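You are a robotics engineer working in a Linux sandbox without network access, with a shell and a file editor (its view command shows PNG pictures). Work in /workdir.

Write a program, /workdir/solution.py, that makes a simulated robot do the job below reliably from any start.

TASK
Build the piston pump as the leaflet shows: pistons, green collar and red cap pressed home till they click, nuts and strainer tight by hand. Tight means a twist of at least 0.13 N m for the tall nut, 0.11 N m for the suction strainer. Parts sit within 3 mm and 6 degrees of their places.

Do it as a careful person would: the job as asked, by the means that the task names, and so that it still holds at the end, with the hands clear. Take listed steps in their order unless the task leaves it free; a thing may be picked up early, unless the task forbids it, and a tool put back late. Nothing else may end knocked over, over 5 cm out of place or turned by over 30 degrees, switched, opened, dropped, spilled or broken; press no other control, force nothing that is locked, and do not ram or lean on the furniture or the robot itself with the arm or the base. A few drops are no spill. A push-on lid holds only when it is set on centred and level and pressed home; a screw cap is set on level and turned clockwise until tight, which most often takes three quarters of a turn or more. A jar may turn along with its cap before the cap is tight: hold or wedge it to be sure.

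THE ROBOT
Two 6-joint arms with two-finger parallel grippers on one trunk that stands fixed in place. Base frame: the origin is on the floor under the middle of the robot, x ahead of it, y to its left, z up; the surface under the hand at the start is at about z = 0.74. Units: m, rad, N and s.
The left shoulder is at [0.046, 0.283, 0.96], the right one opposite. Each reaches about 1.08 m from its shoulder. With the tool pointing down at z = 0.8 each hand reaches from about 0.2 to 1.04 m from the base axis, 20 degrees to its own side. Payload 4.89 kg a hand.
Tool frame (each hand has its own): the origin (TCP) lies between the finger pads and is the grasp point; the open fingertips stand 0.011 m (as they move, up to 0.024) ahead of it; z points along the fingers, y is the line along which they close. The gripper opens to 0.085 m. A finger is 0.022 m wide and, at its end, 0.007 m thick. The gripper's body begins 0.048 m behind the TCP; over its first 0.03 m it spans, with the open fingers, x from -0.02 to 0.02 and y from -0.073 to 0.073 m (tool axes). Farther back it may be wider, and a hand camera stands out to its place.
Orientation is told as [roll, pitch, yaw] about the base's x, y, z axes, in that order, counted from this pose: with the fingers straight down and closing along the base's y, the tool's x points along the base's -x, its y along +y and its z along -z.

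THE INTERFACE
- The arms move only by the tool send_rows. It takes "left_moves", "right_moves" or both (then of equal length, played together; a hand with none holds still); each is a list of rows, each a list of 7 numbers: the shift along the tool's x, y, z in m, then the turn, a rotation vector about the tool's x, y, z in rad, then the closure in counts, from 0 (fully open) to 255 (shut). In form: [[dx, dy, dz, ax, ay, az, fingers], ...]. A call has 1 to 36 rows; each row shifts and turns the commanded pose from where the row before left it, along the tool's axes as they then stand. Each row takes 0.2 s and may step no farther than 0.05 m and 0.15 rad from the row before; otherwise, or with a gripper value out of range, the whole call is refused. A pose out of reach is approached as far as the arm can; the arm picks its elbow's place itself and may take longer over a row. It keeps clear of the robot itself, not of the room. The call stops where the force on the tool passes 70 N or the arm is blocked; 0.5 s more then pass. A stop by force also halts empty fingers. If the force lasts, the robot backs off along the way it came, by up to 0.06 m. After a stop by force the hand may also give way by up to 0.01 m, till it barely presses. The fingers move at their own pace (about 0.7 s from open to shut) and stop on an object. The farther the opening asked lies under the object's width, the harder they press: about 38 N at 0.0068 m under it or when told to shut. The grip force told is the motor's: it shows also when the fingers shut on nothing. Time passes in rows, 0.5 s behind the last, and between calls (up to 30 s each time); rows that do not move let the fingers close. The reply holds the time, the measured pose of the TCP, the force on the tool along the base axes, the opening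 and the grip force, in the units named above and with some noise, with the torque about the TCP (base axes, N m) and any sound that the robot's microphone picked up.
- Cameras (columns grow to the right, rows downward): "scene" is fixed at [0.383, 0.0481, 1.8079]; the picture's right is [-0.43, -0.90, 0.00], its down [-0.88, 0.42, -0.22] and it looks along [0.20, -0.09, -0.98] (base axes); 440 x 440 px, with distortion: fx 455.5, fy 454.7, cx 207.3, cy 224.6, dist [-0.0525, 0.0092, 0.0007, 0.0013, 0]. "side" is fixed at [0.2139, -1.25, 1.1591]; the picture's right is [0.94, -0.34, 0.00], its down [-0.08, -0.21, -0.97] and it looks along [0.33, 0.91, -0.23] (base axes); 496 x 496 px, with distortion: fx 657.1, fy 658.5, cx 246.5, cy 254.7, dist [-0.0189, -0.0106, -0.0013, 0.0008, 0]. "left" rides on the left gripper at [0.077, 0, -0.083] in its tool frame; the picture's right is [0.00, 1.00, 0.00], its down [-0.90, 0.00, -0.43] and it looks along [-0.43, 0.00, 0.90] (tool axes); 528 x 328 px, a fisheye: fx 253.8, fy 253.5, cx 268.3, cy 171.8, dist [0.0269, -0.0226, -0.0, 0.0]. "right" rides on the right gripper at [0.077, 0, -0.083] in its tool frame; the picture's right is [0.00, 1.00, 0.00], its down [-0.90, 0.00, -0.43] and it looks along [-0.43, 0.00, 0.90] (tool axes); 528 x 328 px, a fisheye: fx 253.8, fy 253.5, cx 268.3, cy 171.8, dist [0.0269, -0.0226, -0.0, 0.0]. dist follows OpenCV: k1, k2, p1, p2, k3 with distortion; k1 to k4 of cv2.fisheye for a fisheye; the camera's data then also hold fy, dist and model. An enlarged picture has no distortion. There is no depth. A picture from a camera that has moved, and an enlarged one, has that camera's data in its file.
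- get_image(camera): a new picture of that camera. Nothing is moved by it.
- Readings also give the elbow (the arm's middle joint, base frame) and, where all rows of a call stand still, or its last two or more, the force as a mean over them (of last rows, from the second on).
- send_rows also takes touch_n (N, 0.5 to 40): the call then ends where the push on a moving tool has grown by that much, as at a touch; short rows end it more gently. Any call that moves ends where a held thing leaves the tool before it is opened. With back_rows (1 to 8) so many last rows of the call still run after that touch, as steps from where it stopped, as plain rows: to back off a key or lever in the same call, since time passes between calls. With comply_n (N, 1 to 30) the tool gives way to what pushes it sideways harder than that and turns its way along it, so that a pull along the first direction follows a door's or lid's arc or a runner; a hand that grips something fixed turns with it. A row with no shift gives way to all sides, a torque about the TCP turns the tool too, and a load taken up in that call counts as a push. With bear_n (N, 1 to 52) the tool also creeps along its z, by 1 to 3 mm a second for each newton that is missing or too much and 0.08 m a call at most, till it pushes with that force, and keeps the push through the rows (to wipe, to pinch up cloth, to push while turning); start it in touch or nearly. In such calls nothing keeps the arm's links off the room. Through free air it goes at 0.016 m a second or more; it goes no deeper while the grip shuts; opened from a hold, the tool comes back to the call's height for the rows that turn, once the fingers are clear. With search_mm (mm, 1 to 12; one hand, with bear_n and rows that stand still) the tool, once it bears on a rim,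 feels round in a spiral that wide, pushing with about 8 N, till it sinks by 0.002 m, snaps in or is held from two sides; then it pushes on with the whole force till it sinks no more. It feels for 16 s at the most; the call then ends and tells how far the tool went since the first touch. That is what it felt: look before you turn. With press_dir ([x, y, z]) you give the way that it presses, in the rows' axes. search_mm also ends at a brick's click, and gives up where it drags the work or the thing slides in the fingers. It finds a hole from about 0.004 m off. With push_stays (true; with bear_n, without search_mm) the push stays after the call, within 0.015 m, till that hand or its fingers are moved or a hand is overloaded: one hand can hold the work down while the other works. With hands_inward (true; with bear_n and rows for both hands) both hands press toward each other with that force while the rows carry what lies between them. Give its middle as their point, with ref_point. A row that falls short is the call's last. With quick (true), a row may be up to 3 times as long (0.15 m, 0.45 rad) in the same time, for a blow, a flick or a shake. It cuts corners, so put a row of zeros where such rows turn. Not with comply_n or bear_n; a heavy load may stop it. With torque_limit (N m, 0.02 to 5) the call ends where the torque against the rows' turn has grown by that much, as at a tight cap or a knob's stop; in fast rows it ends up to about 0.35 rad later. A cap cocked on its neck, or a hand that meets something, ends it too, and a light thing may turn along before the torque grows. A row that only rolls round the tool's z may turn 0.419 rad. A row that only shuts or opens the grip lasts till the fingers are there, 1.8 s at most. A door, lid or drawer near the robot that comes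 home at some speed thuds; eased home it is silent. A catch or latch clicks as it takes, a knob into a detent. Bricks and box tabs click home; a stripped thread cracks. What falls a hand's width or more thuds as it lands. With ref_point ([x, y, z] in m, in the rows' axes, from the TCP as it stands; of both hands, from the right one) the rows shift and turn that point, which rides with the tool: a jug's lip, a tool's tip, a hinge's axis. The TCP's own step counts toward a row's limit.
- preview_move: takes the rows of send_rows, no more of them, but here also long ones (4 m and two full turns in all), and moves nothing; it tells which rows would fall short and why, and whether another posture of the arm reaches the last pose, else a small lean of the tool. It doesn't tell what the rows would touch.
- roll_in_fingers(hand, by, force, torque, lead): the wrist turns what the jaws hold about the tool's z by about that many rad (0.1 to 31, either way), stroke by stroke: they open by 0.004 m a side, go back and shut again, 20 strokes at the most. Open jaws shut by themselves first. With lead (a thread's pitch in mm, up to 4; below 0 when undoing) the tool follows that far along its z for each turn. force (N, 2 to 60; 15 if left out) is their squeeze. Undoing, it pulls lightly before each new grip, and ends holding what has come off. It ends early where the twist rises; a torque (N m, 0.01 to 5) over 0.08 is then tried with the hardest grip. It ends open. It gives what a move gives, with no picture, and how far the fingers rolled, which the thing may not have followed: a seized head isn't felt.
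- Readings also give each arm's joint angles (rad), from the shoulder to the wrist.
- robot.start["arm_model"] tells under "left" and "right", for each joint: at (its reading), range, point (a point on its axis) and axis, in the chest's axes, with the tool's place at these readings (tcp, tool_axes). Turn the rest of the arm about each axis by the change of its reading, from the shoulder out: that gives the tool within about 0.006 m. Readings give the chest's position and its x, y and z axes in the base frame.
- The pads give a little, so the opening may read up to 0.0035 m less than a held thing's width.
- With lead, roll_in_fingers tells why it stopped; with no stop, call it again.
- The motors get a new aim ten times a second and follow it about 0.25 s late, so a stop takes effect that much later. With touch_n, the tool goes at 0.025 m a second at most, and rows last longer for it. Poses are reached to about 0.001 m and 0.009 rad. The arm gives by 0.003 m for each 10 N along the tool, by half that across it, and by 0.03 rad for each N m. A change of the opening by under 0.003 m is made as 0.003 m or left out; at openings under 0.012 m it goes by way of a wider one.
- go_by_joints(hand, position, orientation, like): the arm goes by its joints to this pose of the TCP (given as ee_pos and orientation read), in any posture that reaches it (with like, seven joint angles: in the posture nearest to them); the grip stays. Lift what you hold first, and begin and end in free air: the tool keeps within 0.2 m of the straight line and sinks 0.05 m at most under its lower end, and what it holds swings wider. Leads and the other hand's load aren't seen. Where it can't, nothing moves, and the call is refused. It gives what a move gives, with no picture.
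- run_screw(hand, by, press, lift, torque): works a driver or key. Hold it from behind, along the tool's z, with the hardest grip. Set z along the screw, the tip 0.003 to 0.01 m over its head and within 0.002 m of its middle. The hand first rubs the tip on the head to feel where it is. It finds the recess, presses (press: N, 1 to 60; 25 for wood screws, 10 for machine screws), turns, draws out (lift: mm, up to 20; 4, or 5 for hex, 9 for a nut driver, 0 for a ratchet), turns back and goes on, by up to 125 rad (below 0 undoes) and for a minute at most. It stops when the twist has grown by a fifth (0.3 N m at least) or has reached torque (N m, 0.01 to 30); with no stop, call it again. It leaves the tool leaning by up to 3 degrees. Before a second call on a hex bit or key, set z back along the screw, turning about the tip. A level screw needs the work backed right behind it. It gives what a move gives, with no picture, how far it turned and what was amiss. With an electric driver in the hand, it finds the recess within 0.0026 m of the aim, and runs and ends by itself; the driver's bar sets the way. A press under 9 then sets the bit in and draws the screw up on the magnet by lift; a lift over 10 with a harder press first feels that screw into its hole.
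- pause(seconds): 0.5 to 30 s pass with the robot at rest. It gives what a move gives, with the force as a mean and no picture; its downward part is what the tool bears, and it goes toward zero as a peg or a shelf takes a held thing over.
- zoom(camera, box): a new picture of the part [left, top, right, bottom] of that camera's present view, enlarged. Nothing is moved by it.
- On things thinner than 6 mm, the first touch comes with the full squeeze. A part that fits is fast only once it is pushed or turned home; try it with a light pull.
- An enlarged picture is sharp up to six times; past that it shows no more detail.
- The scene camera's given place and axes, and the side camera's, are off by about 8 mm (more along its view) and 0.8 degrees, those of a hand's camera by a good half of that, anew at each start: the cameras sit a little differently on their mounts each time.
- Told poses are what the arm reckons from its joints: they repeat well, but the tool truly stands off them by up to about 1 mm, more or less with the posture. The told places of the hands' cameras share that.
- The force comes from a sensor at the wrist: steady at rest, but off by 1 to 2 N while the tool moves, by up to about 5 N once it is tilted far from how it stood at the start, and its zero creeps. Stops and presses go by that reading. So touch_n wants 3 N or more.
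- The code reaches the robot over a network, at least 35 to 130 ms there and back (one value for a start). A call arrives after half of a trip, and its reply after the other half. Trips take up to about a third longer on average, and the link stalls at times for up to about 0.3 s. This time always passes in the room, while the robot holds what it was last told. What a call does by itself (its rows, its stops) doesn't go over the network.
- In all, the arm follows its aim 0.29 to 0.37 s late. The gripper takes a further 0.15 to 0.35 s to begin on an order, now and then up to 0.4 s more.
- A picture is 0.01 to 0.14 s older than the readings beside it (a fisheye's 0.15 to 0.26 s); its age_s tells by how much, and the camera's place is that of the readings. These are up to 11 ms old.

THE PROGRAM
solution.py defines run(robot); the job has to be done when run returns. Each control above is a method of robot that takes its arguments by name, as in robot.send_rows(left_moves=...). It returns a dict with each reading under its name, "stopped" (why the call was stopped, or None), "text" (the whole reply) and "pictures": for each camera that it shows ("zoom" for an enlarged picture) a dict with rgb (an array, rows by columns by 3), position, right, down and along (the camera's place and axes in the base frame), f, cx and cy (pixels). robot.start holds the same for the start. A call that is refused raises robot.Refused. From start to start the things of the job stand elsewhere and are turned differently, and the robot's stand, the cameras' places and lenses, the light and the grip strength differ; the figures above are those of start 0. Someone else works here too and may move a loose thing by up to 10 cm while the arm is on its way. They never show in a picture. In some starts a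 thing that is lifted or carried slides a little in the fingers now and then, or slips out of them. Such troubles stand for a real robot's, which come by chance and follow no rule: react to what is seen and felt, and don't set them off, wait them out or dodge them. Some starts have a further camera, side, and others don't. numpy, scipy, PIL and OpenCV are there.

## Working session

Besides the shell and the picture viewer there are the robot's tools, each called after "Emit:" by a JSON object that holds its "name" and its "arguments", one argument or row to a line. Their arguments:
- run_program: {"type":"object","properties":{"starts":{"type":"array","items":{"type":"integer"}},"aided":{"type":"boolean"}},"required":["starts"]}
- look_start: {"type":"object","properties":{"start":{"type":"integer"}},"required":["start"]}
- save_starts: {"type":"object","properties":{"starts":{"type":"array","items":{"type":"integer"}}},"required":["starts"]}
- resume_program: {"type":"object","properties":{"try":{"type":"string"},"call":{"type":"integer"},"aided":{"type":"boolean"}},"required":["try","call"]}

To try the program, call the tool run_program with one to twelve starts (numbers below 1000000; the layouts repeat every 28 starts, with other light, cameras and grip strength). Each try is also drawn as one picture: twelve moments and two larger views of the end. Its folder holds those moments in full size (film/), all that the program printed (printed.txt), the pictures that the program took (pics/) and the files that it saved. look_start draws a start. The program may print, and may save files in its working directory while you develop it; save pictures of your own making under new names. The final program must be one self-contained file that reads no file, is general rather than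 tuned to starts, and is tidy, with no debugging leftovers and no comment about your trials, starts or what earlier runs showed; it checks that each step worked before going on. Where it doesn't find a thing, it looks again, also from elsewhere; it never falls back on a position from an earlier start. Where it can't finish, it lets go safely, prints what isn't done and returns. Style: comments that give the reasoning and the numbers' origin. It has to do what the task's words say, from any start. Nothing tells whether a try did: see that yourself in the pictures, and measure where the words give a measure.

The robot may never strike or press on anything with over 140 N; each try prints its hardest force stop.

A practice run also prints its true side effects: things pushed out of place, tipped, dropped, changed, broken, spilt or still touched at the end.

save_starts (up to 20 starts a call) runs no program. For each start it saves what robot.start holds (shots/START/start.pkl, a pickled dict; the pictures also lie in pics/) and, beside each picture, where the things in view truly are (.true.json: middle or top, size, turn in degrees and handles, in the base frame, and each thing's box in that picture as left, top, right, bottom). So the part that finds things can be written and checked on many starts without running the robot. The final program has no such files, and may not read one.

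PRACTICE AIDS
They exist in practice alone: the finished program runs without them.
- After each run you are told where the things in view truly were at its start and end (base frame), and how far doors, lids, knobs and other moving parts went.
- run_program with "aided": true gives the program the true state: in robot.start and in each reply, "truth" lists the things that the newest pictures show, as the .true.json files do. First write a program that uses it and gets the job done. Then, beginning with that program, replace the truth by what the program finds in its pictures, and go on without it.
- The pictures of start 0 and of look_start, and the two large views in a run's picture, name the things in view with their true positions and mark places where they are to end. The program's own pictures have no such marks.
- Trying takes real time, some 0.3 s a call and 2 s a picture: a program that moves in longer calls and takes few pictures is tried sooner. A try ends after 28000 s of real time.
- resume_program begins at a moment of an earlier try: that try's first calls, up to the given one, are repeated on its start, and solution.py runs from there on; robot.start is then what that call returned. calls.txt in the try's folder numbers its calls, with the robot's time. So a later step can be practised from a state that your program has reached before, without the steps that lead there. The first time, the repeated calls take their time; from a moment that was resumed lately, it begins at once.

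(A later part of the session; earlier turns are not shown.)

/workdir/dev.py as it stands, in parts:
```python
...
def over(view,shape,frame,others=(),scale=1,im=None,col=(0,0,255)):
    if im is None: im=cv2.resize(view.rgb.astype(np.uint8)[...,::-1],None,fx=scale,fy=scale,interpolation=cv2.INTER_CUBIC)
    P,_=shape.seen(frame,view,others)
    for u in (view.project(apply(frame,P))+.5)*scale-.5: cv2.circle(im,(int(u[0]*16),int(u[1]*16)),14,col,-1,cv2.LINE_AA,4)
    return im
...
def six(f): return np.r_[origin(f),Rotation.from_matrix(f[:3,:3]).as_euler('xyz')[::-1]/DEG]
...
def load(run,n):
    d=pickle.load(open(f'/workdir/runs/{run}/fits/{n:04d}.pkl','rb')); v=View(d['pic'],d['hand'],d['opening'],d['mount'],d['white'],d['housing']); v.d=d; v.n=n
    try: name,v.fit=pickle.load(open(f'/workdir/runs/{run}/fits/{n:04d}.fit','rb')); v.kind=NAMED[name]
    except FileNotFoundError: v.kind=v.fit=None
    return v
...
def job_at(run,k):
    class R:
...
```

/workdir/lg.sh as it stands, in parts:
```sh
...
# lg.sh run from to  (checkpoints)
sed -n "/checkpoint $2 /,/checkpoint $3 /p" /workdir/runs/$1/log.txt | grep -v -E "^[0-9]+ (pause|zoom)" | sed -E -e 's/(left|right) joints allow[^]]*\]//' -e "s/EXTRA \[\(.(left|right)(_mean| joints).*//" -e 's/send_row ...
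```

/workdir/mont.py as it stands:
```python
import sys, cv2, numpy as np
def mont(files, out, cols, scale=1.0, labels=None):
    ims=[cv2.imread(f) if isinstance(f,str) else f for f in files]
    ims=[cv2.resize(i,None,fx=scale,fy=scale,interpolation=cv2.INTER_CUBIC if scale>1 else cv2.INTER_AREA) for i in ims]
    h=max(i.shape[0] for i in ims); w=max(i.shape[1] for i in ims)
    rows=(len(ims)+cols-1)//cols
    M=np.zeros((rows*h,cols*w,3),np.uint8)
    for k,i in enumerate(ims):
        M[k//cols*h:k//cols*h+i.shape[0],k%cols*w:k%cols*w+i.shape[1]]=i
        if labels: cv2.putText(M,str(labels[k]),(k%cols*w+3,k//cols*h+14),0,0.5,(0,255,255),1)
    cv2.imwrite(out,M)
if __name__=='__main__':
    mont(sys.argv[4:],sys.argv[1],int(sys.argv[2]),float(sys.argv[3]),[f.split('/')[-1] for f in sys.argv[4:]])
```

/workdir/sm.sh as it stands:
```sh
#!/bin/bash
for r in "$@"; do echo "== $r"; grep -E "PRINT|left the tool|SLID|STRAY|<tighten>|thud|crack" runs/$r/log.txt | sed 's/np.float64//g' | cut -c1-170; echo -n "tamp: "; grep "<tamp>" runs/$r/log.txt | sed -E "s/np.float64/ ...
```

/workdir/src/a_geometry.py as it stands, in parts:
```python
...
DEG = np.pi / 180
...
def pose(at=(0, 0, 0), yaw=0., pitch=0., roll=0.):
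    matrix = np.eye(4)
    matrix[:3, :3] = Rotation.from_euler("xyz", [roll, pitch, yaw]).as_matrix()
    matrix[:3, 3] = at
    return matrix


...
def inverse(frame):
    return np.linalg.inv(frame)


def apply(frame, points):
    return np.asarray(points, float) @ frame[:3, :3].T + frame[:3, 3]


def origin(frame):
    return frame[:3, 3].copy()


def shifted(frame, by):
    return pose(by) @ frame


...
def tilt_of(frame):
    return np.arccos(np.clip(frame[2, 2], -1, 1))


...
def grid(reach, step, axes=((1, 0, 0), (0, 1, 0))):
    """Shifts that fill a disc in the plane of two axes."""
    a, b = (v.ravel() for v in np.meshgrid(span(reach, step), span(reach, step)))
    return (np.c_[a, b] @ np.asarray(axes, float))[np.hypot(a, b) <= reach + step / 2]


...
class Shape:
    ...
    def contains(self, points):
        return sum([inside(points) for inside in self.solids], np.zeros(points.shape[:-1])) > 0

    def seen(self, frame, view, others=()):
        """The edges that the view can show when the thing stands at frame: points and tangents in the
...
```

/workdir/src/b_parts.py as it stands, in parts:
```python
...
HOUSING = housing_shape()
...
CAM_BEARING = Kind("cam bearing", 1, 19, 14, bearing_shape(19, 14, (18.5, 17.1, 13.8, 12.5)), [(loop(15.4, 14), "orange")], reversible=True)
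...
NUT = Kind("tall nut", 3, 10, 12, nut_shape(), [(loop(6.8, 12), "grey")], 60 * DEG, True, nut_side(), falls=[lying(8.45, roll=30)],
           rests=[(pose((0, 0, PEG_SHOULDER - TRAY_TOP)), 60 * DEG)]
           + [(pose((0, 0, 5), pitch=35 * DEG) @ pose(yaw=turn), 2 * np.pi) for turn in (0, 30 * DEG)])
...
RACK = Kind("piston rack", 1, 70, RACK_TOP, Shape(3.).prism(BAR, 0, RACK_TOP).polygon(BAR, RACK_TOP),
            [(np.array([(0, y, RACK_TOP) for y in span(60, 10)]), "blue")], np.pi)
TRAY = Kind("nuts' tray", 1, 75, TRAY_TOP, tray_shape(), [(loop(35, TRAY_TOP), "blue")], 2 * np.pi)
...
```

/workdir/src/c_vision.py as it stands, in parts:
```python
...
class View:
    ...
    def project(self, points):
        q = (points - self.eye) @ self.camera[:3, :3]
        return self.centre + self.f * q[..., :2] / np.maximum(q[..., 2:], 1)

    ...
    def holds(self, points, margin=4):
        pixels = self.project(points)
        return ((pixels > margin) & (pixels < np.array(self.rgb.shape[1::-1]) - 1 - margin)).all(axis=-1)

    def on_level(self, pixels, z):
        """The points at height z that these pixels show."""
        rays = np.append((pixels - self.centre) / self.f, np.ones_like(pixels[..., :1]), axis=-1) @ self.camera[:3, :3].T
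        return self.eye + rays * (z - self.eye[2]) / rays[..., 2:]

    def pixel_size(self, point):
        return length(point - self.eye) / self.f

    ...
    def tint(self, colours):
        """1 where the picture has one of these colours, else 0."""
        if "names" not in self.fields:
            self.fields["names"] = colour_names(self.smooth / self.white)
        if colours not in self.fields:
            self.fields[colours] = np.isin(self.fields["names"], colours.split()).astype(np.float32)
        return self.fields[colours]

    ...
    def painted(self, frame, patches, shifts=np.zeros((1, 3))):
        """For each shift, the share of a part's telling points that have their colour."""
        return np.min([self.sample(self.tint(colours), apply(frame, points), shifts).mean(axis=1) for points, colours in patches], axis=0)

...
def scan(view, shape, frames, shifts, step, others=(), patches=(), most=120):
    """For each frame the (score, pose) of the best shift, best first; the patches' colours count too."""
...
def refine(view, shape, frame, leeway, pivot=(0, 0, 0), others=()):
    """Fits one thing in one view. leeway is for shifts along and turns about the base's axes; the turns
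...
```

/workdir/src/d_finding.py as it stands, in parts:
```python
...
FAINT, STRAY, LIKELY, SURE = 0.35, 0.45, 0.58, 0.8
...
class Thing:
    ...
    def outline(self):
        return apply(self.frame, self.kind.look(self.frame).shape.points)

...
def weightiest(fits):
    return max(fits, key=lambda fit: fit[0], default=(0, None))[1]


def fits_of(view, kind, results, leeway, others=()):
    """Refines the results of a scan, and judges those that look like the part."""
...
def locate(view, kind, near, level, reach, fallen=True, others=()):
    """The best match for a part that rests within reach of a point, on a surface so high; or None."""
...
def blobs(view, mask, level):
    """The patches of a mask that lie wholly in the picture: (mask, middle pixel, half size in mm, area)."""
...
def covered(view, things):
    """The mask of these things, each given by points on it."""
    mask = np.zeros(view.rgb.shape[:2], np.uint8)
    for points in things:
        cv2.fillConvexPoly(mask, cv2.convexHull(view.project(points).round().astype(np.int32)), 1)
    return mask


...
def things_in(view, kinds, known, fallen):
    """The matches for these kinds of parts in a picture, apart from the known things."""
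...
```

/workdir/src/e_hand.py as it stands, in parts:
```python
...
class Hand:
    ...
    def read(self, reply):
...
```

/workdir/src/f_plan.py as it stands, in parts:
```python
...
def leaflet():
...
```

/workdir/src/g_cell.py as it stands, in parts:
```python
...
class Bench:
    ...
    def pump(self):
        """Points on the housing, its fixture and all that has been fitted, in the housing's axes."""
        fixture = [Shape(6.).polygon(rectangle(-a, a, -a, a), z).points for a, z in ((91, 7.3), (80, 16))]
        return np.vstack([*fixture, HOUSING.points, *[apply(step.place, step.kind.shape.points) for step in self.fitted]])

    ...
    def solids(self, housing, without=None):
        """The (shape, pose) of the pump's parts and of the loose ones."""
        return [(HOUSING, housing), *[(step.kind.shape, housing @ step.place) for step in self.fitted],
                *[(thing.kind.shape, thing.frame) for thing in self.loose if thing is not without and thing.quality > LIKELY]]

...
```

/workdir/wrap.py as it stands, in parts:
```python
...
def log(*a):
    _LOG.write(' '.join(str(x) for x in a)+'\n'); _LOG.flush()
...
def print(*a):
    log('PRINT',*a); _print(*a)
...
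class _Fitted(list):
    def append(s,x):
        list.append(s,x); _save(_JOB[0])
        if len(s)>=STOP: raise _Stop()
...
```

```bash
cd /workdir; ./sm.sh 034_start81 034_start34 | cut -c1-330; a=$(grep -n "checkpoint 8 " runs/034_start81/log.txt | cut -d: -f1); b=$(grep -n "checkpoint 10 " runs/034_start81/log.txt | cut -d: -f1); sed -n "$a,${b}p" runs/034_start81/log.txt | grep -vE "pause|zoom" | sed -E 's/ err\[[^]]*\]//; s/ Tq\[[^]]*\]//; s/np.float64//g; s/array//g; s/  +/ /g; s/the commanded pose is now the measured one//' | grep -E "^ |PRINT|stopped|touch|====|heard" | cut -c1-210
```

```text
== 034_start81
304  right=19 c=255 | t545 at[-28.6 400.2 143.7  44.5   0.    0.2] err[-28.8 402.2  23. ] F[ 0.1 -0.5  0.1] Tq[ 0.08  0.02 -0.01] w7.6 f2.0 || stopped in row 5 (right han
PRINT Attempt 1: the cam bearing is not in the fingers as it should be.
   STRAY@[315, 318, 321] cam bearing 14s q 0.89 middle [-14.7 390.7   7.1] tilt 0
342  left=18 c=255 | t622 at[ -2.8  98.4 144.5  -0.3  -0.2   0.4] err[ -2.3 100.4  24.9] F[ 0.5  0.9 -0.7] Tq[-0.13  0.08  0.01] w0.0 f16.5 || heard: thud / stopped in ro
PRINT Attempt 2: the cam bearing is not in the fingers as it should be.
409  right=1 c=201 | t736 at[-0.8 -0.7 92.9  0.3 -0.3  0.1] err[-0.8 -0.7 -1.2] F[-0.1  0.7 -1.2] Tq[ 0.01 -0.01 -0.02] w14.0 f1.3 || stopped in row 1 (right hand): the h
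PRINT Attempt 1: the right arm did not get where it was sent: stopped in row 1 (right hand): the held thing left the tool; the commanded pose is now the measured one.
   STRAY@[425, 428, 431] green collar 5s NONE
   STRAY@[437, 440, 443] green collar 5s q 0.31 middle [-19.   -2.3  55.1] tilt 93
   STRAY@[446, 449, 452] green collar 5s q 0.33 middle [-13.4  53.7  44. ] tilt 73
   STRAY@[455, 458, 461] green collar 5s q 0.50 middle [52.9 18.7 43.7] tilt 89
PRINT Attempt 2: the fingers met something on their way to the green collar.
478  left=1 c=201 | t885 at[ -0.4  -0.1  91.2 -89.7   0.   -0. ] err[-0.4 -0.1 -1.2] F[ 0.8  0.6 -0.7] Tq[-0.08  0.13  0.  ] w14.4 f0.0 || stopped in row 1 (left hand): t
PRINT Attempt 3: the left arm did not get where it was sent: stopped in row 1 (left hand): the held thing left the tool; the commanded pose is now the measured one.
   STRAY@[493, 496, 499] green collar 5s NONE
   STRAY@[505, 508, 511] green collar 6s q 0.30 middle [-22.5   0.6  95.1] tilt 90
   STRAY@[514, 517, 520] green collar 6s q 0.37 middle [-13.9  54.1  44. ] tilt 74
   STRAY@[523, 526, 529] green collar 6s q 0.33 middle [24.  26.3 99.3] tilt 90
   STRAY@[535, 538, 541] green collar 6s q 0.35 middle [-72.4  29.1 104. ] tilt 92
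   STRAY@[544, 547, 550] green collar 6s q 0.45 middle [-76.  -24.4  84.1] tilt 91
PRINT Attempt 4: the green collar is not in the fingers as it should be.
   <tighten> ((1.05), (38.55))
   <tighten> ((0.79), (38.29))
   <tighten> ((0.71), (38.21))
   <tighten> ((0.03), (38.58))
   <tighten> ((0.1), (38.39))
   <tighten> ((0.03), (38.24))
   <tighten> ((0.37), (18.87))
PRINT The pump is built.
tamp: bearingmain:-1.7: elementpump:-1.8: elementpump:-2.0: elementpump:-1.9: pistonsprung:-0.0:S pistonsprung:0.4:S pistonsprung:0.1:S camshaft:-1.7: bearingcam:-1.3: collargreen:0.2: collargreen:-0.4: tubetransfer:-0.2: tubetransfer:-0.3: tubetransfer:-0.8: ringcollector:-1.0: capred:-0.2:S 
== 034_start34
PRINT Attempt 1: the pump element is no longer where it was.
   held@286 camshaft kept 0.39 SLID [  -0.      0.14  -73.05 -119.66    0.1    -0.06] from [   0.5     0.14  -70.25 -119.66    0.1    -0.06] score 0.71
   held@316 cam bearing kept 0.66 SLID [  1.5   -0.   -35.44 -30.06  -2.6    1.5 ] from [  0.64  -0.   -31.25 -30.02  -0.    -0.  ] score 0.72
   held@374 transfer tube kept 0.12 SLID [ -0.64   0.04 -39.96  -0.11  -0.17   0.06] from [ -0.14   0.04 -35.76  -0.11  -0.17   0.06] score 0.65
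   held@460 collector ring kept 0.48 SLID [ -0.46 -45.25 -26.78  69.97  -0.07   0.15] from [ -0.46 -45.25 -23.98  69.97  -0.07   0.15] score 0.65
   <tighten> ((1.03), (38.52))
   <tighten> ((0.75), (38.25))
   <tighten> ((0.58), (38.08))
   <tighten> ((0.02), (38.55))
   <tighten> ((0.03), (38.28))
   <tighten> ((0.03), (38.1))
   <tighten> ((0.37), (18.87))
PRINT The pump is built.
tamp: bearingmain:-0.9: elementpump:-0.9: elementpump:-0.8: elementpump:-0.8: pistonsprung:0.2:S pistonsprung:-0.1:S pistonsprung:0.2:S camshaft:-1.0: bearingcam:-0.7: collargreen:0.6:S tubetransfer:0.1: tubetransfer:0.2: tubetransfer:-0.1: ringcollector:0.8: capred:-0.5:S 
==== checkpoint 8 call 286 real 708s
 housing moved [ 0.28 -0.22 0. ]
 <plan> ('cam bearing', 'right', ([45., -0., 0.]), None)
 fit@296 cam bearing q 0.93 in housing [-28.9 404.3 0. -0. 0. 0. ] tilt 0
 <plan> ('cam bearing', 'right', ([45., -0., 0.]), None)
302 right=5 touch_n=5.0 c=117 | t541 at[-29. 404.3 31.7 45. 0.3 0.1] F[ 0.3 -0.2 0. ] w46.0 f0.1 || 
 <grasp> ('cam bearing', ([ 0.22, -0.06, -31.7 , -45.03, -0.28, 0.12]))
304 right=19 c=255 | t545 at[-28.6 400.2 143.7 44.5 0. 0.2] F[ 0.1 -0.5 0.1] w7.6 f2.0 || stopped in row 5 (right hand): the held thing left the tool;  EXTRA [('stopped in row 5 (right hand)', 'the held thing l
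PRINT Attempt 1: the cam bearing is not in the fingers as it should be.
 <survey> (([-29., 400.]), [])
 <survey> (([-110, 300]), [])
 arrivals@312 vs 44 [([376., 422.])]
 STRAY@[315, 318, 321] cam bearing 14s q 0.89 middle [-14.7 390.7 7.1] tilt 0
 <plan> ('cam bearing', 'left', ([ 0. , -0.02, -0.43]), ([ -3.39, 366.26, -1.84, -0.05, 0. , -0. ]))
325 left=5 touch_n=5.0 c=117 | t598 at[-15.2 391.1 31. 0.2 0.1 -0.4] F[ 0.4 0.7 -0.3] w46.4 f0.1 || 
 <grasp> ('cam bearing', ([ -0.03, -0.01, -30.94, -0.12, -0.14, -0.03]))
328 left=10 touch_n=5.0 c=255 | t604 at[ -6.3 366.3 30.6 0.3 0.2 -0. ] F[0.6 0.3 0.2] w37.6 f26.6 || stopped in row 9 (left hand): the force on the tool changed by as much as was asked; the commanded pose now l
 <plan> ('cam bearing', 'left', ([0., 0., 0.]), None)
 fit@334 cam bearing q 0.98 in housing [ -6.7 366.2 -0. 0.1 0. -0. ] tilt 0
 <plan> ('cam bearing', 'left', ([-0., 0., -0.]), None)
340 left=5 touch_n=5.0 c=117 | t617 at[ -7. 366.3 30.6 0.2 -0.1 -0. ] F[ 0.2 0.7 -0.2] w46.0 f0.0 || 
 <grasp> ('cam bearing', ([ 0.26, -0. , -30.67, -0.11, 0.11, -0. ]))
342 left=18 c=255 | t622 at[ -2.8 98.4 144.5 -0.3 -0.2 0.4] F[ 0.5 0.9 -0.7] w0.0 f16.5 || heard: thud / stopped in row 13 (left hand): the held thing left the tool;  EXTRA [('heard', 'thud'), ('stopped in row 
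PRINT Attempt 2: the cam bearing is not in the fingers as it should be.
 <survey> (([-0., 99.]), [])
 <survey> (([0, 0]), [])
 arrivals@352 vs 293 []
 <survey> (([100, 80]), [('cam bearing', (0.9), ([ 4., 186., 5.]), 0)])
 arrivals@356 vs 47 [([108., 92.]), ([209., 118.]), ([166., 221.]), ([ 76., 149.])]
 <plan> ('cam bearing', 'left', ([-15., -0., 0.]), None)
 fit@359 cam bearing q 0.98 in housing [ 1.2 185.6 0. 0.1 0. -0. ] tilt 0
 <plan> ('cam bearing', 'left', ([-15., -0., -0.]), None)
365 left=5 touch_n=5.0 c=117 | t661 at[ 1.3 186.4 30.3 -14.7 -0.1 0.1] F[0.7 0.4 0. ] w46.0 f0.0 || 
 <grasp> ('cam bearing', ([ 0.06, -0.06, -30.32, 14.78, 0.14, -0.08]))
 held@369 cam bearing kept 0.89 
 <measure> [ 0.06 -0.06 -30.32 14.78 0.14 -0.08]
372 left=23 touch_n=7 c=255 | t675 at[-0.2 -1.6 79.5 0.1 -0.2 0.1] F[ 0.3 0.7 -0.4] w38.0 f26.7 || 
 <insert> ('cam bearing', 8.2)
377 left=14 touch_n=10.0 c=174 | t683 at[ 0.2 -1.7 78.6 0.1 -0.1 0.1] F[0.4 0.3 0.3] w26.8 f0.1 || stopped in row 14 (left hand): the force on the tool changed by as much as was asked; the commanded pose now li
 <tamp> ('cam bearing', -1.3, '')
==== checkpoint 9 call 378 real 920s
 housing moved [-0.04 0.22 -0.01]
 <plan> ('green collar', 'right', ([52.52, 0. , -0. ]), None)
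 fit@389 green collar q 0.85 in housing [-151. 341.9 0. -7.6 0. -0. ] tilt 0
 <plan> ('green collar', 'right', ([52.45, -0. , -0. ]), None)
397 right=4 touch_n=5.0 c=132 | t714 at[-151.3 341.4 25.9 52.7 0.1 0.1] F[ 0.9 -0.1 0.7] w41.6 f0.0 || 
 <grasp> ('green collar', ([ 0.66, -0.05, -25.89, -60.26, -0.16, 0.04]))
 held@401 green collar kept 0.66 
 <measure> [ 0.66 -0.05 -25.89 -60.26 -0.16 0.04]
403 right=18 touch_n=7 c=255 | t727 at[-0.3 0.2 82.6 -0.3 0. 0.2] F[-0.3 -0.1 0.2] w32.8 f27.0 || 
 <insert> ('green collar', 1.7)
408 right=16 touch_n=30 c=201 | t735 at[ 1.1 0.3 88.2 -0.2 0.1 -0.1] F[-0.2 -0.1 4.2] w14.0 f11.5 || heard: snap / stopped in row 14 (right hand): the force on the tool changed by as much as was asked; the comm
409 right=1 c=201 | t736 at[-0.8 -0.7 92.9 0.3 -0.3 0.1] F[-0.1 0.7 -1.2] w14.0 f1.3 || stopped in row 1 (right hand): the held thing left the tool;  EXTRA [('stopped in row 1 (right hand)', 'the held thing lef
PRINT Attempt 1: the right arm did not get where it was sent: stopped in row 1 (right hand): the held thing left the tool; .
 housing moved [-0.21 -0.04 0.01]
 <on_its_guide> None
 <survey> (([-1., -1.]), [])
 <survey> (([0, 0]), [])
 arrivals@422 vs 385 [([264., 320.])]
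 STRAY@[425, 428, 431] green collar 5s NONE
 <survey> (([100, 80]), [])
 arrivals@434 vs 47 [([124., 90.]), ([211., 132.]), ([167., 220.]), ([ 72., 151.])]
 STRAY@[437, 440, 443] green collar 5s q 0.31 middle [-19. -2.3 55.1] tilt 93
 STRAY@[446, 449, 452] green collar 5s q 0.33 middle [-13.4 53.7 44. ] tilt 73
 STRAY@[455, 458, 461] green collar 5s q 0.50 middle [52.9 18.7 43.7] tilt 89
 <plan> ('green collar', 'left', ([-90.09, -0. , -30.01]), ([143.1 , 7.97, 15.16, 59.96, 60. , 90. ]))
466 left=8 touch_n=5.0 c=132 | t863 at[ 66. 25.4 68.4 -90.1 0. -30. ] F[ 0.3 -1.6 0.5] w40.8 f0.8 || stopped in row 8 (left hand): the force on the tool changed by as much as was asked; the commanded pose now l
PRINT Attempt 2: the fingers met something on their way to the green collar.
 housing moved [ 0.07 -0.05 -0.01]
 <on_its_guide> -0.8759317801771642
477 left=15 touch_n=30 c=201 | t884 at[ 0.5 0.1 88.7 -90.1 0. -0. ] F[0.7 0.1 0.5] w14.0 f13.1 || stopped in row 13 (left hand): the force on the tool changed by as much as was asked; the commanded pose now lie
478 left=1 c=201 | t885 at[ -0.4 -0.1 91.2 -89.7 0. -0. ] F[ 0.8 0.6 -0.7] w14.4 f0.0 || stopped in row 1 (left hand): the held thing left the tool;  EXTRA [('stopped in row 1 (left hand)', 'the held thing left
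PRINT Attempt 3: the left arm did not get where it was sent: stopped in row 1 (left hand): the held thing left the tool; .
 housing moved [ 0.06 -0.08 0. ]
 <on_its_guide> None
 <survey> (([-0., -0.]), [])
 <survey> (([0, 0]), [])
 arrivals@490 vs 385 [([264., 316.])]
 STRAY@[493, 496, 499] green collar 5s NONE
 <survey> (([100, 80]), [])
 arrivals@502 vs 47 [([106., 88.]), ([208., 117.]), ([164., 214.]), ([ 71., 146.])]
 STRAY@[505, 508, 511] green collar 6s q 0.30 middle [-22.5 0.6 95.1] tilt 90
 STRAY@[514, 517, 520] green collar 6s q 0.37 middle [-13.9 54.1 44. ] tilt 74
 STRAY@[523, 526, 529] green collar 6s q 0.33 middle [24. 26.3 99.3] tilt 90
 <survey> (([-110, 80]), [])
 arrivals@532 vs 50 [([188., 410.]), ([108., 400.]), ([187., 492.])]
 STRAY@[535, 538, 541] green collar 6s q 0.35 middle [-72.4 29.1 104. ] tilt 92
 STRAY@[544, 547, 550] green collar 6s q 0.45 middle [-76. -24.4 84.1] tilt 91
 <plan> ('green collar', 'left', ([ -8.18, -26.97, 16.85]), ([-156.19, 125.5 , 8. , -164.91, -0. , 180. ]))
554 left=9 touch_n=5.0 c=132 | t1057 at[-83.8 -28.7 99.7 -8. -26.9 16.8] F[ 2.1 3. -0.1] w40.8 f0.1 || 
PRINT Attempt 4: the green collar is not in the fingers as it should be.
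 housing moved [-0.13 0.14 -0.01]
 <on_its_guide> 1.329845112066786
567 left=16 touch_n=30 c=201 | t1079 at[ 0.6 0.6 88.6 -90. 0.1 -0.1] F[0.8 0.5 1.6] w18.0 f0.5 || stopped in row 14 (left hand): the force on the tool changed by as much as was asked; the commanded pose now lie
 <tamp> ('green collar', 0.2, '')
570 left=18 touch_n=38 c=201 | t1085 at[ -0.4 -0.2 88. -90. -0. -0. ] F[0.2 1.6 3.5] w27.2 f0.1 || stopped in row 15 (left hand): the force on the tool changed by as much as was asked; the commanded pose now li
 <tamp> ('green collar', -0.4, '')
==== checkpoint 10 call 571 real 1430s
```

```bash
cd /workdir && grep -h "STRAY@" runs/0*/log.txt | grep -v NONE | sed -E 's/STRAY@\[[^]]*\]//; s/ [0-9]+s q/ q/; s/  +/ /g' | sort | awk '{print}' | cut -c1-90 | paste - - | head -50; ls runs/034_start81/fits | grep -E "^0(30[5-9]|31[0-2]|41[0-9]|47[0-9]|48[0-9]|56[0-9]).jpg" | tr '\n' ' '; cd runs/034_start81/fits; python3 /workdir/mont.py /workdir/v/m.png 4 0.8 0309.jpg 0312.jpg $(ls 041[0-9].jpg | head -2) $(ls 047[0-9].jpg | head -2) $(ls 048[0-9].jpg | head -2)
```

```text
 cam bearing q 0.21 middle [ 1.1 1.5 19.3] tilt 1	 cam bearing q 0.71 middle [-32.5 239.3 18.4] tilt 90
 cam bearing q 0.89 middle [-14.7 390.7 7.1] tilt 0	 camshaft q 0.01 middle [ 303.8 -330.1 -0. ] tilt 148
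 camshaft q 0.12 middle [ 281.2 -239.2 1.5] tilt 126	 camshaft q 0.13 middle [-4.4 42.9 93.7] tilt 33
 camshaft q 0.13 middle [239. 236.9 80.2] tilt 147	 camshaft q 0.16 middle [-41.1 -13.9 116.3] tilt 22
 camshaft q 0.19 middle [45.7 11.9 55.6] tilt 139	 camshaft q 0.21 middle [ 140.4 -379. 74.7] tilt 150
 camshaft q 0.21 middle [-58.9 7.2 60.6] tilt 170	 camshaft q 0.22 middle [-258.1 241.3 55.2] tilt 170
 camshaft q 0.23 middle [ 121.3 -418.3 -0. ] tilt 160	 camshaft q 0.23 middle [ 121.6 -424.6 1.2] tilt 159
 camshaft q 0.23 middle [ 121.7 -418. -0.1] tilt 160	 camshaft q 0.24 middle [ 84.6 -462.4 44.2] tilt 170
 camshaft q 0.25 middle [-63.2 -44.8 31.2] tilt 120	 camshaft q 0.26 middle [ 84.2 -384.1 55.7] tilt 170
 camshaft q 0.26 middle [-234. -153. 32.2] tilt 82	 camshaft q 0.29 middle [-19.9 -3.9 101.4] tilt 149
 camshaft q 0.82 middle [99.9 36.9 17.4] tilt 78	 green collar q 0.30 middle [-22.5 0.6 95.1] tilt 90
 green collar q 0.31 middle [-19. -2.3 55.1] tilt 93	 green collar q 0.33 middle [-13.4 53.7 44. ] tilt 73
 green collar q 0.33 middle [24. 26.3 99.3] tilt 90	 green collar q 0.35 middle [-72.4 29.1 104. ] tilt 92
 green collar q 0.37 middle [-13.9 54.1 44. ] tilt 74	 green collar q 0.45 middle [-76. -24.4 84.1] tilt 91
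 green collar q 0.50 middle [52.9 18.7 43.7] tilt 89	 green collar q 0.81 middle [-90.7 225.5 30.3] tilt 1
 suction strainer q 0.18 middle [ 127.5 -454.5 60.4] tilt 40	 tall nut q 0.70 middle [ 22.7 -242.1 24.6] tilt 89
0309.jpg 0312.jpg 0413.jpg 0415.jpg 0418.jpg 0471.jpg 0473.jpg 0482.jpg 0484.jpg 0487.jpg 0561.jpg 0563.jpg 
```

View /workdir/v/m.png

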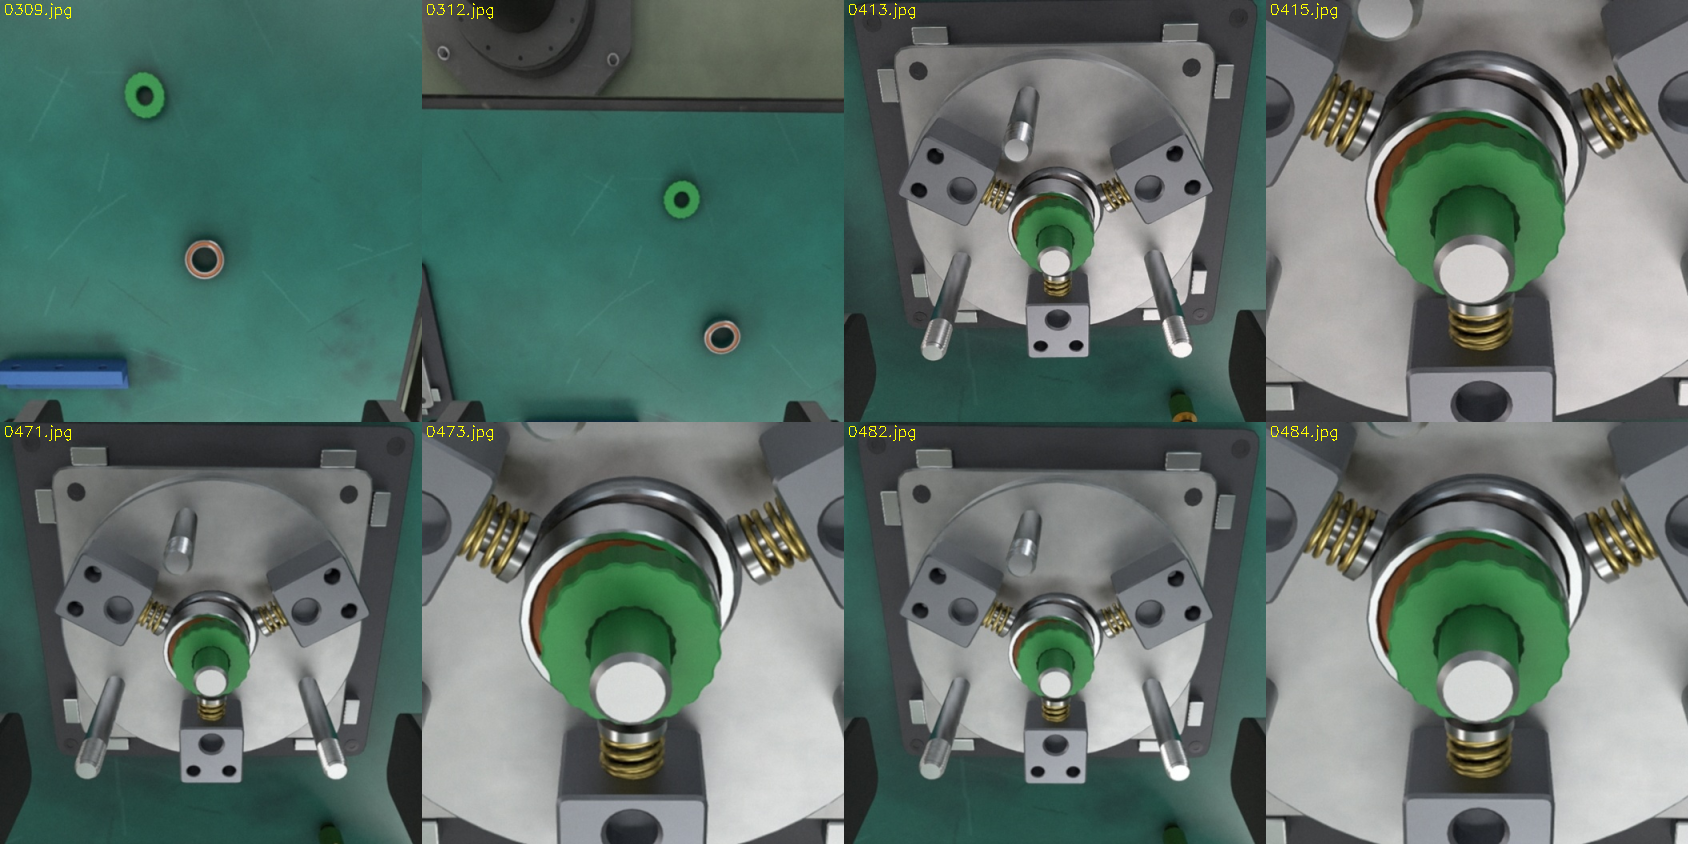

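```bash
cd /workdir && cat > t37.py <<'EOF'
from dev import *
run='034_start81'
j,steps=job_at(run,8)
for n in (309,312):
    v=load(run,n); H=v.housing
    others=[t.outline for t in j.loose if t.kind not in (CAM_BEARING,TRAY) and t.quality>LIKELY]
    print(n,[(t.kind.name,round(t.quality,2),np.round(t.middle-origin(H))) for t in things_in(v,[CAM_BEARING],[apply(H,j.pump()),*others],True)])
    mask=np.uint8(v.tint('blue mat')==0)
    for blob,c,size,area in blobs(v,mask,H[2,3]):
        if size<40: print('  blob',c,round(size,1),round(area),'amount',round(area*v.tint(CAM_BEARING.colours)[blob].mean()),'need',.4*19**2,dict(zip(*np.unique(v.fields['names'][blob],return_counts=True))))
    t=locate(v,CAM_BEARING,origin(H)+(-14.7,390.7,7),0,10); print(t and t.quality)
j,steps=job_at(run,9); step=steps[9]
for n in (415,473,484,563):
    v=load(run,n); H=v.housing
    kind,place,way=step.kind,H@step.place,H[:3,:3]@step.way; others=j.solids(H)
    turns=np.arange(0,kind.period,6*DEG)
    shifts=np.vstack([grid(1,0.5)-way*p for p in np.arange(-2,step.entry+1)])
    res=scan(v,kind.shape,[place@pose(yaw=t) for t in turns],shifts,0.6,others)
    print(n,[(round(s,2),np.round(six(inverse(place)@f),1)[:4]) for s,f in res])
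    for w,t in fits_of(v,kind,res[:2],[0.3,0.3,2,0.02,0.02,0.05],others): print('   ',round(w,1),round(t.quality,2),np.round(six(inverse(place)@t.frame),1))
    cv2.imwrite(f'v/g{n}.png',over(v,kind.shape,res[0][1],others,scale=1))
EOF
python3 t37.py | sed 's/np.str_//g; s/np.int64//g; s/array//g'
```

```text
309 []
  blob [182.5 120. ] 23.6 1409 amount 0 need 144.4 {('dark'): (49), ('green'): (2026), ('mat'): (127)}
  blob [256. 325.] 20.7 969 amount 115 need 144.4 {('brass'): (198), ('dark'): (184), ('grey'): (797), ('mat'): (115), ('orange'): (174)}
0.9357199083646962
312 []
  blob [325.  249.5] 20.0 1075 amount 0 need 144.4 {('green'): (1595), ('mat'): (92)}
  blob [376. 422.] 20.8 891 amount 9 need 144.4 {('brass'): (207), ('dark'): (97), ('grey'): (716), ('mat'): (105), ('orange'): (12)}
None
415 [(0.78, ([ 0.5,  1. , -1. , 12. ])), (0.64, ([ 0.5, -0.5,  1. ,  6. ])), (0.56, ([ 0.5, -1. ,  2. , -0. ]))]
    2.7 0.53 [ 0.5  1.  -0.8 11.9  0.  -0. ]
    1.2 0.43 [ 0.5 -0.5  0.9  6.2  0.   0. ]
473 [(0.8, ([ 0.5,  1. , -1. , 12. ])), (0.64, ([ 0.5, -0.5,  1. ,  6. ])), (0.59, ([ 0.5, -0.5,  1. , -0. ]))]
    3.7 0.64 [ 0.5  1.  -0.9 11.9  0.1 -0.1]
    1.3 0.41 [ 0.5 -0.5  0.8  6.1  0.   0. ]
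484 [(0.79, ([-0.,  1., -1., 12.])), (0.64, ([ 0.5, -1. ,  2. ,  6. ])), (0.59, ([0., 0., 0., 0.]))]
    3.1 0.56 [-0.   1.  -1.1 11.9 -0.1 -0. ]
    1.4 0.44 [ 0.5 -1.   2.   6.1 -0.   0. ]
563 [(0.78, ([ 0. , -0.5,  1. , 12. ])), (0.63, ([ 0. , -0.5,  1. ,  6. ])), (0.57, ([ 0., -0.,  0., -0.]))]
    3.9 0.75 [ 0.1 -0.5  1.3 11.5  0.   0. ]
    1.1 0.44 [ 0.  -0.5  0.8  6.1 -0.   0. ]
```

```bash
cd /workdir && cat > t38.py <<'EOF'
from dev import *
import re,sys,collections
from multiprocessing import Pool
runs=['034_start81','034_start34','032_start65','032_start53','031_start47','031_start52','030_start40','030_start46','029_start56','029_start58']
steps=leaflet()
def guide(v,step,others):
    H=v.housing; kind,place,way=step.kind,H@step.place,H[:3,:3]@step.way
    turns=np.arange(0,kind.period,6*DEG) if step.yaw is not None and kind.period else [0]
    shifts=np.vstack([grid(1,0.5)-way*p for p in np.arange(-2,step.entry+1)])
    res=scan(v,kind.shape,[place@pose(yaw=t) for t in turns],shifts,0.6,others)
    f=weightiest(fits_of(v,kind,res[:2],[0.3,0.3,2,0.02,0.02,0.05],others))
    return (f.quality if f else 0),res[0][0],(origin(place)-origin(f.frame))@way if f else np.nan
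def one(run):
    L=open(f'runs/{run}/log.txt').read().split('\n'); out=[]; seen=set()
    for i,l in enumerate(L):
        if 'housing moved' in l and 'checkpoint' in ' '.join(L[max(i-8,0):i]):
            v=load(run,int(L[i-1].split()[0])); k=v.d['fitted']
            if k in seen: continue
            seen.add(k); H=v.housing
            for s,there in ((k-1,1),(k,0)):
                if s<19 and not steps[s].torque:
                    out.append((s,there,*guide(v,steps[s],[(HOUSING,H)]+[(t.kind.shape,H@t.place) for t in steps[:s]])))
    return out
with Pool(2) as p: R=np.array(sum(p.map(one,runs),[]))
for s in range(19):
    a,b=R[(R[:,0]==s)&(R[:,1]==1)],R[(R[:,0]==s)&(R[:,1]==0)]
    if len(a): print(s,steps[s].kind.name,'there q',np.round(np.sort(a[:,2])[[0,1,-1]],2),'scan',np.round(a[:,3].min(),2),'proud',np.round([np.nanmin(a[:,4]),np.nanmax(a[:,4])],1),'| absent q',np.round(np.sort(b[:,2])[-2:],2) if len(b) else '','scan',np.round(b[:,3].max(),2) if len(b) else '')
EOF
timeout 500 python3 t38.py 2>&1 | grep -v Warn
```

```text
0 main bearing there q [0.91 0.92 0.98] scan 0.92 proud [-1.9  1.4] | absent q  scan 
1 pump element there q [0.84 0.84 0.88] scan 0.84 proud [-0.9  0.3] | absent q [0. 0.] scan 0.07
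2 pump element there q [0.78 0.81 0.86] scan 0.81 proud [-0.9  0.4] | absent q [0. 0.] scan 0.11
3 pump element there q [0.83 0.83 0.87] scan 0.8 proud [-0.1  1.9] | absent q [0. 0.] scan 0.1
4 sprung piston there q [0.94 0.98 1.06] scan 0.51 proud [-1.5 -0.5] | absent q [0. 0.] scan 0.28
5 sprung piston there q [0.77 0.78 0.92] scan 0.31 proud [-1.2 -0.7] | absent q [0. 0.] scan 0.28
6 sprung piston there q [0.78 0.79 0.93] scan 0.31 proud [-2.  -1.1] | absent q [0. 0.] scan 0.26
7 camshaft there q [0.78 0.79 0.84] scan 0.71 proud [-2.  -0.2] | absent q [0. 0.] scan 0.22
8 cam bearing there q [0.89 0.9  0.93] scan 0.86 proud [-0.9  0.4] | absent q [0. 0.] scan 0.32
9 green collar there q [0.7  0.74 0.83] scan 0.71 proud [-0.9  1.3] | absent q [0. 0.] scan 0.6
10 transfer tube there q [0.   0.   0.87] scan 0.69 proud [0.3 2.2] | absent q [0. 0.] scan 0.12
11 transfer tube there q [0.77 0.81 0.86] scan 0.73 proud [0.9 4. ] | absent q [0. 0.] scan 0.24
12 transfer tube there q [0.83 0.83 0.89] scan 0.75 proud [0.2 2.3] | absent q [0. 0.] scan 0.26
13 collector ring there q [0.74 0.75 0.85] scan 0.78 proud [0.1 1.3] | absent q [0. 0.] scan 0.14
17 red cap there q [0.88 0.9  0.92] scan 0.87 proud [-1.1  0.9] | absent q [0. 0.] scan 0.28
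```

```bash
cd /workdir && cat > t39.py <<'EOF'
from dev import *
import re,sys,collections
from multiprocessing import Pool
runs=['034_start81','034_start34','032_start65','032_start53','031_start47','031_start52','030_start40','030_start46','029_start56','029_start58','028_start30','028_start37']
def one(run):
    j,_=job_at(run,0); out=[]
    for spot,(hand,v) in j.album.items():
        v=load(run,v.n); H=v.housing
        mask=np.uint8(v.tint('blue mat')==0); B=list(blobs(v,mask,H[2,3]))
        for t in j.loose:
            if t.kind in (RACK,TRAY) or not v.holds(t.outline,8).all(): continue
            if v.fingers[0][0].contains(apply(inverse(v.hand_pose),t.outline[:,None]+(v.eye-t.outline)[:,None]*np.linspace(.1,.95,60)[:,None])).any(): continue
            f=shifted(t.frame,[0,0,H[2,3]+t.level-(t.frame[2,3] if tilt_of(t.frame)<.1 and t.kind is not NUT else H[2,3]+t.level)])
            look=t.kind.look(f); res=scan(v,look.shape,[f],grid(5,.7),1); f=res[0][1]
            if res[0][0]<.3: continue
            f=refine(v,look.shape,f,[2,2,.3,0,0,.2],t.kind.middle)[1]
            hull=covered(v,[apply(f,look.shape.points)])>0
            amount=(v.tint(t.kind.colours)*mask)[hull].sum()*v.pixel_size(v.on_level(v.project(t.middle),H[2,3]))**2/t.kind.radius**2
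            q=locate(v,t.kind,apply(f,t.kind.middle),t.level,7,False)
            out.append((t.kind.name+('-lying' if tilt_of(f)>1 else ''),amount,float(v.painted(f,look.patches)[0]),q.quality if q else 0,run,v.n))
    return out
with Pool(2) as p: R=sum(p.map(one,runs),[])
for k in sorted(set(r[0] for r in R)):
    a=np.array([r[1:4] for r in R if r[0]==k]); print(k,len(a),'amount',np.sort(a[:,0])[:4],'paint',np.sort(a[:,1])[:4],'q',np.sort(a[:,2])[:6],[r[4:] for r in R if r[0]==k and r[3]<.58][:4])
EOF
timeout 500 python3 t39.py 2>&1 | grep -v Warn
```

```text
cam bearing 19 amount [0.   0.06 0.33 0.38] paint [0.   0.12 0.84 0.86] q [0.   0.   0.86 0.88 0.89 0.91] [('034_start81', 44), ('031_start52', 44)]
camshaft 23 amount [2.93 3.03 3.07 3.22] paint [1. 1. 1. 1.] q [0.69 0.71 0.72 0.72 0.72 0.73] []
collector ring 13 amount [2.41 2.53 2.54 2.54] paint [1. 1. 1. 1.] q [0.91 0.92 0.92 0.93 0.94 0.94] []
green collar 21 amount [2.58 2.6  2.62 2.66] paint [1. 1. 1. 1.] q [0.93 0.93 0.93 0.93 0.94 0.94] []
main bearing 29 amount [0.66 0.66 0.67 0.78] paint [0.7  0.98 0.98 0.99] q [0.84 0.87 0.89 0.89 0.89 0.89] []
pump element 92 amount [2.27 2.28 2.28 2.28] paint [1. 1. 1. 1.] q [0.7  0.71 0.73 0.73 0.74 0.74] []
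red cap 15 amount [3.42 3.45 3.63 3.63] paint [1. 1. 1. 1.] q [0.88 0.88 0.92 0.94 0.94 0.94] []
suction strainer 22 amount [4.48 4.53 4.55 4.59] paint [1. 1. 1. 1.] q [0.88 0.89 0.9  0.91 0.91 0.91] []
tall nut 90 amount [1.6  1.67 1.71 1.81] paint [0.44 0.63 0.71 0.75] q [0.58 0.58 0.62 0.64 0.64 0.65] [('030_start40', 51)]
transfer tube 74 amount [3.1  3.31 3.41 3.42] paint [1. 1. 1. 1.] q [0.6  0.61 0.61 0.61 0.63 0.63] []
```

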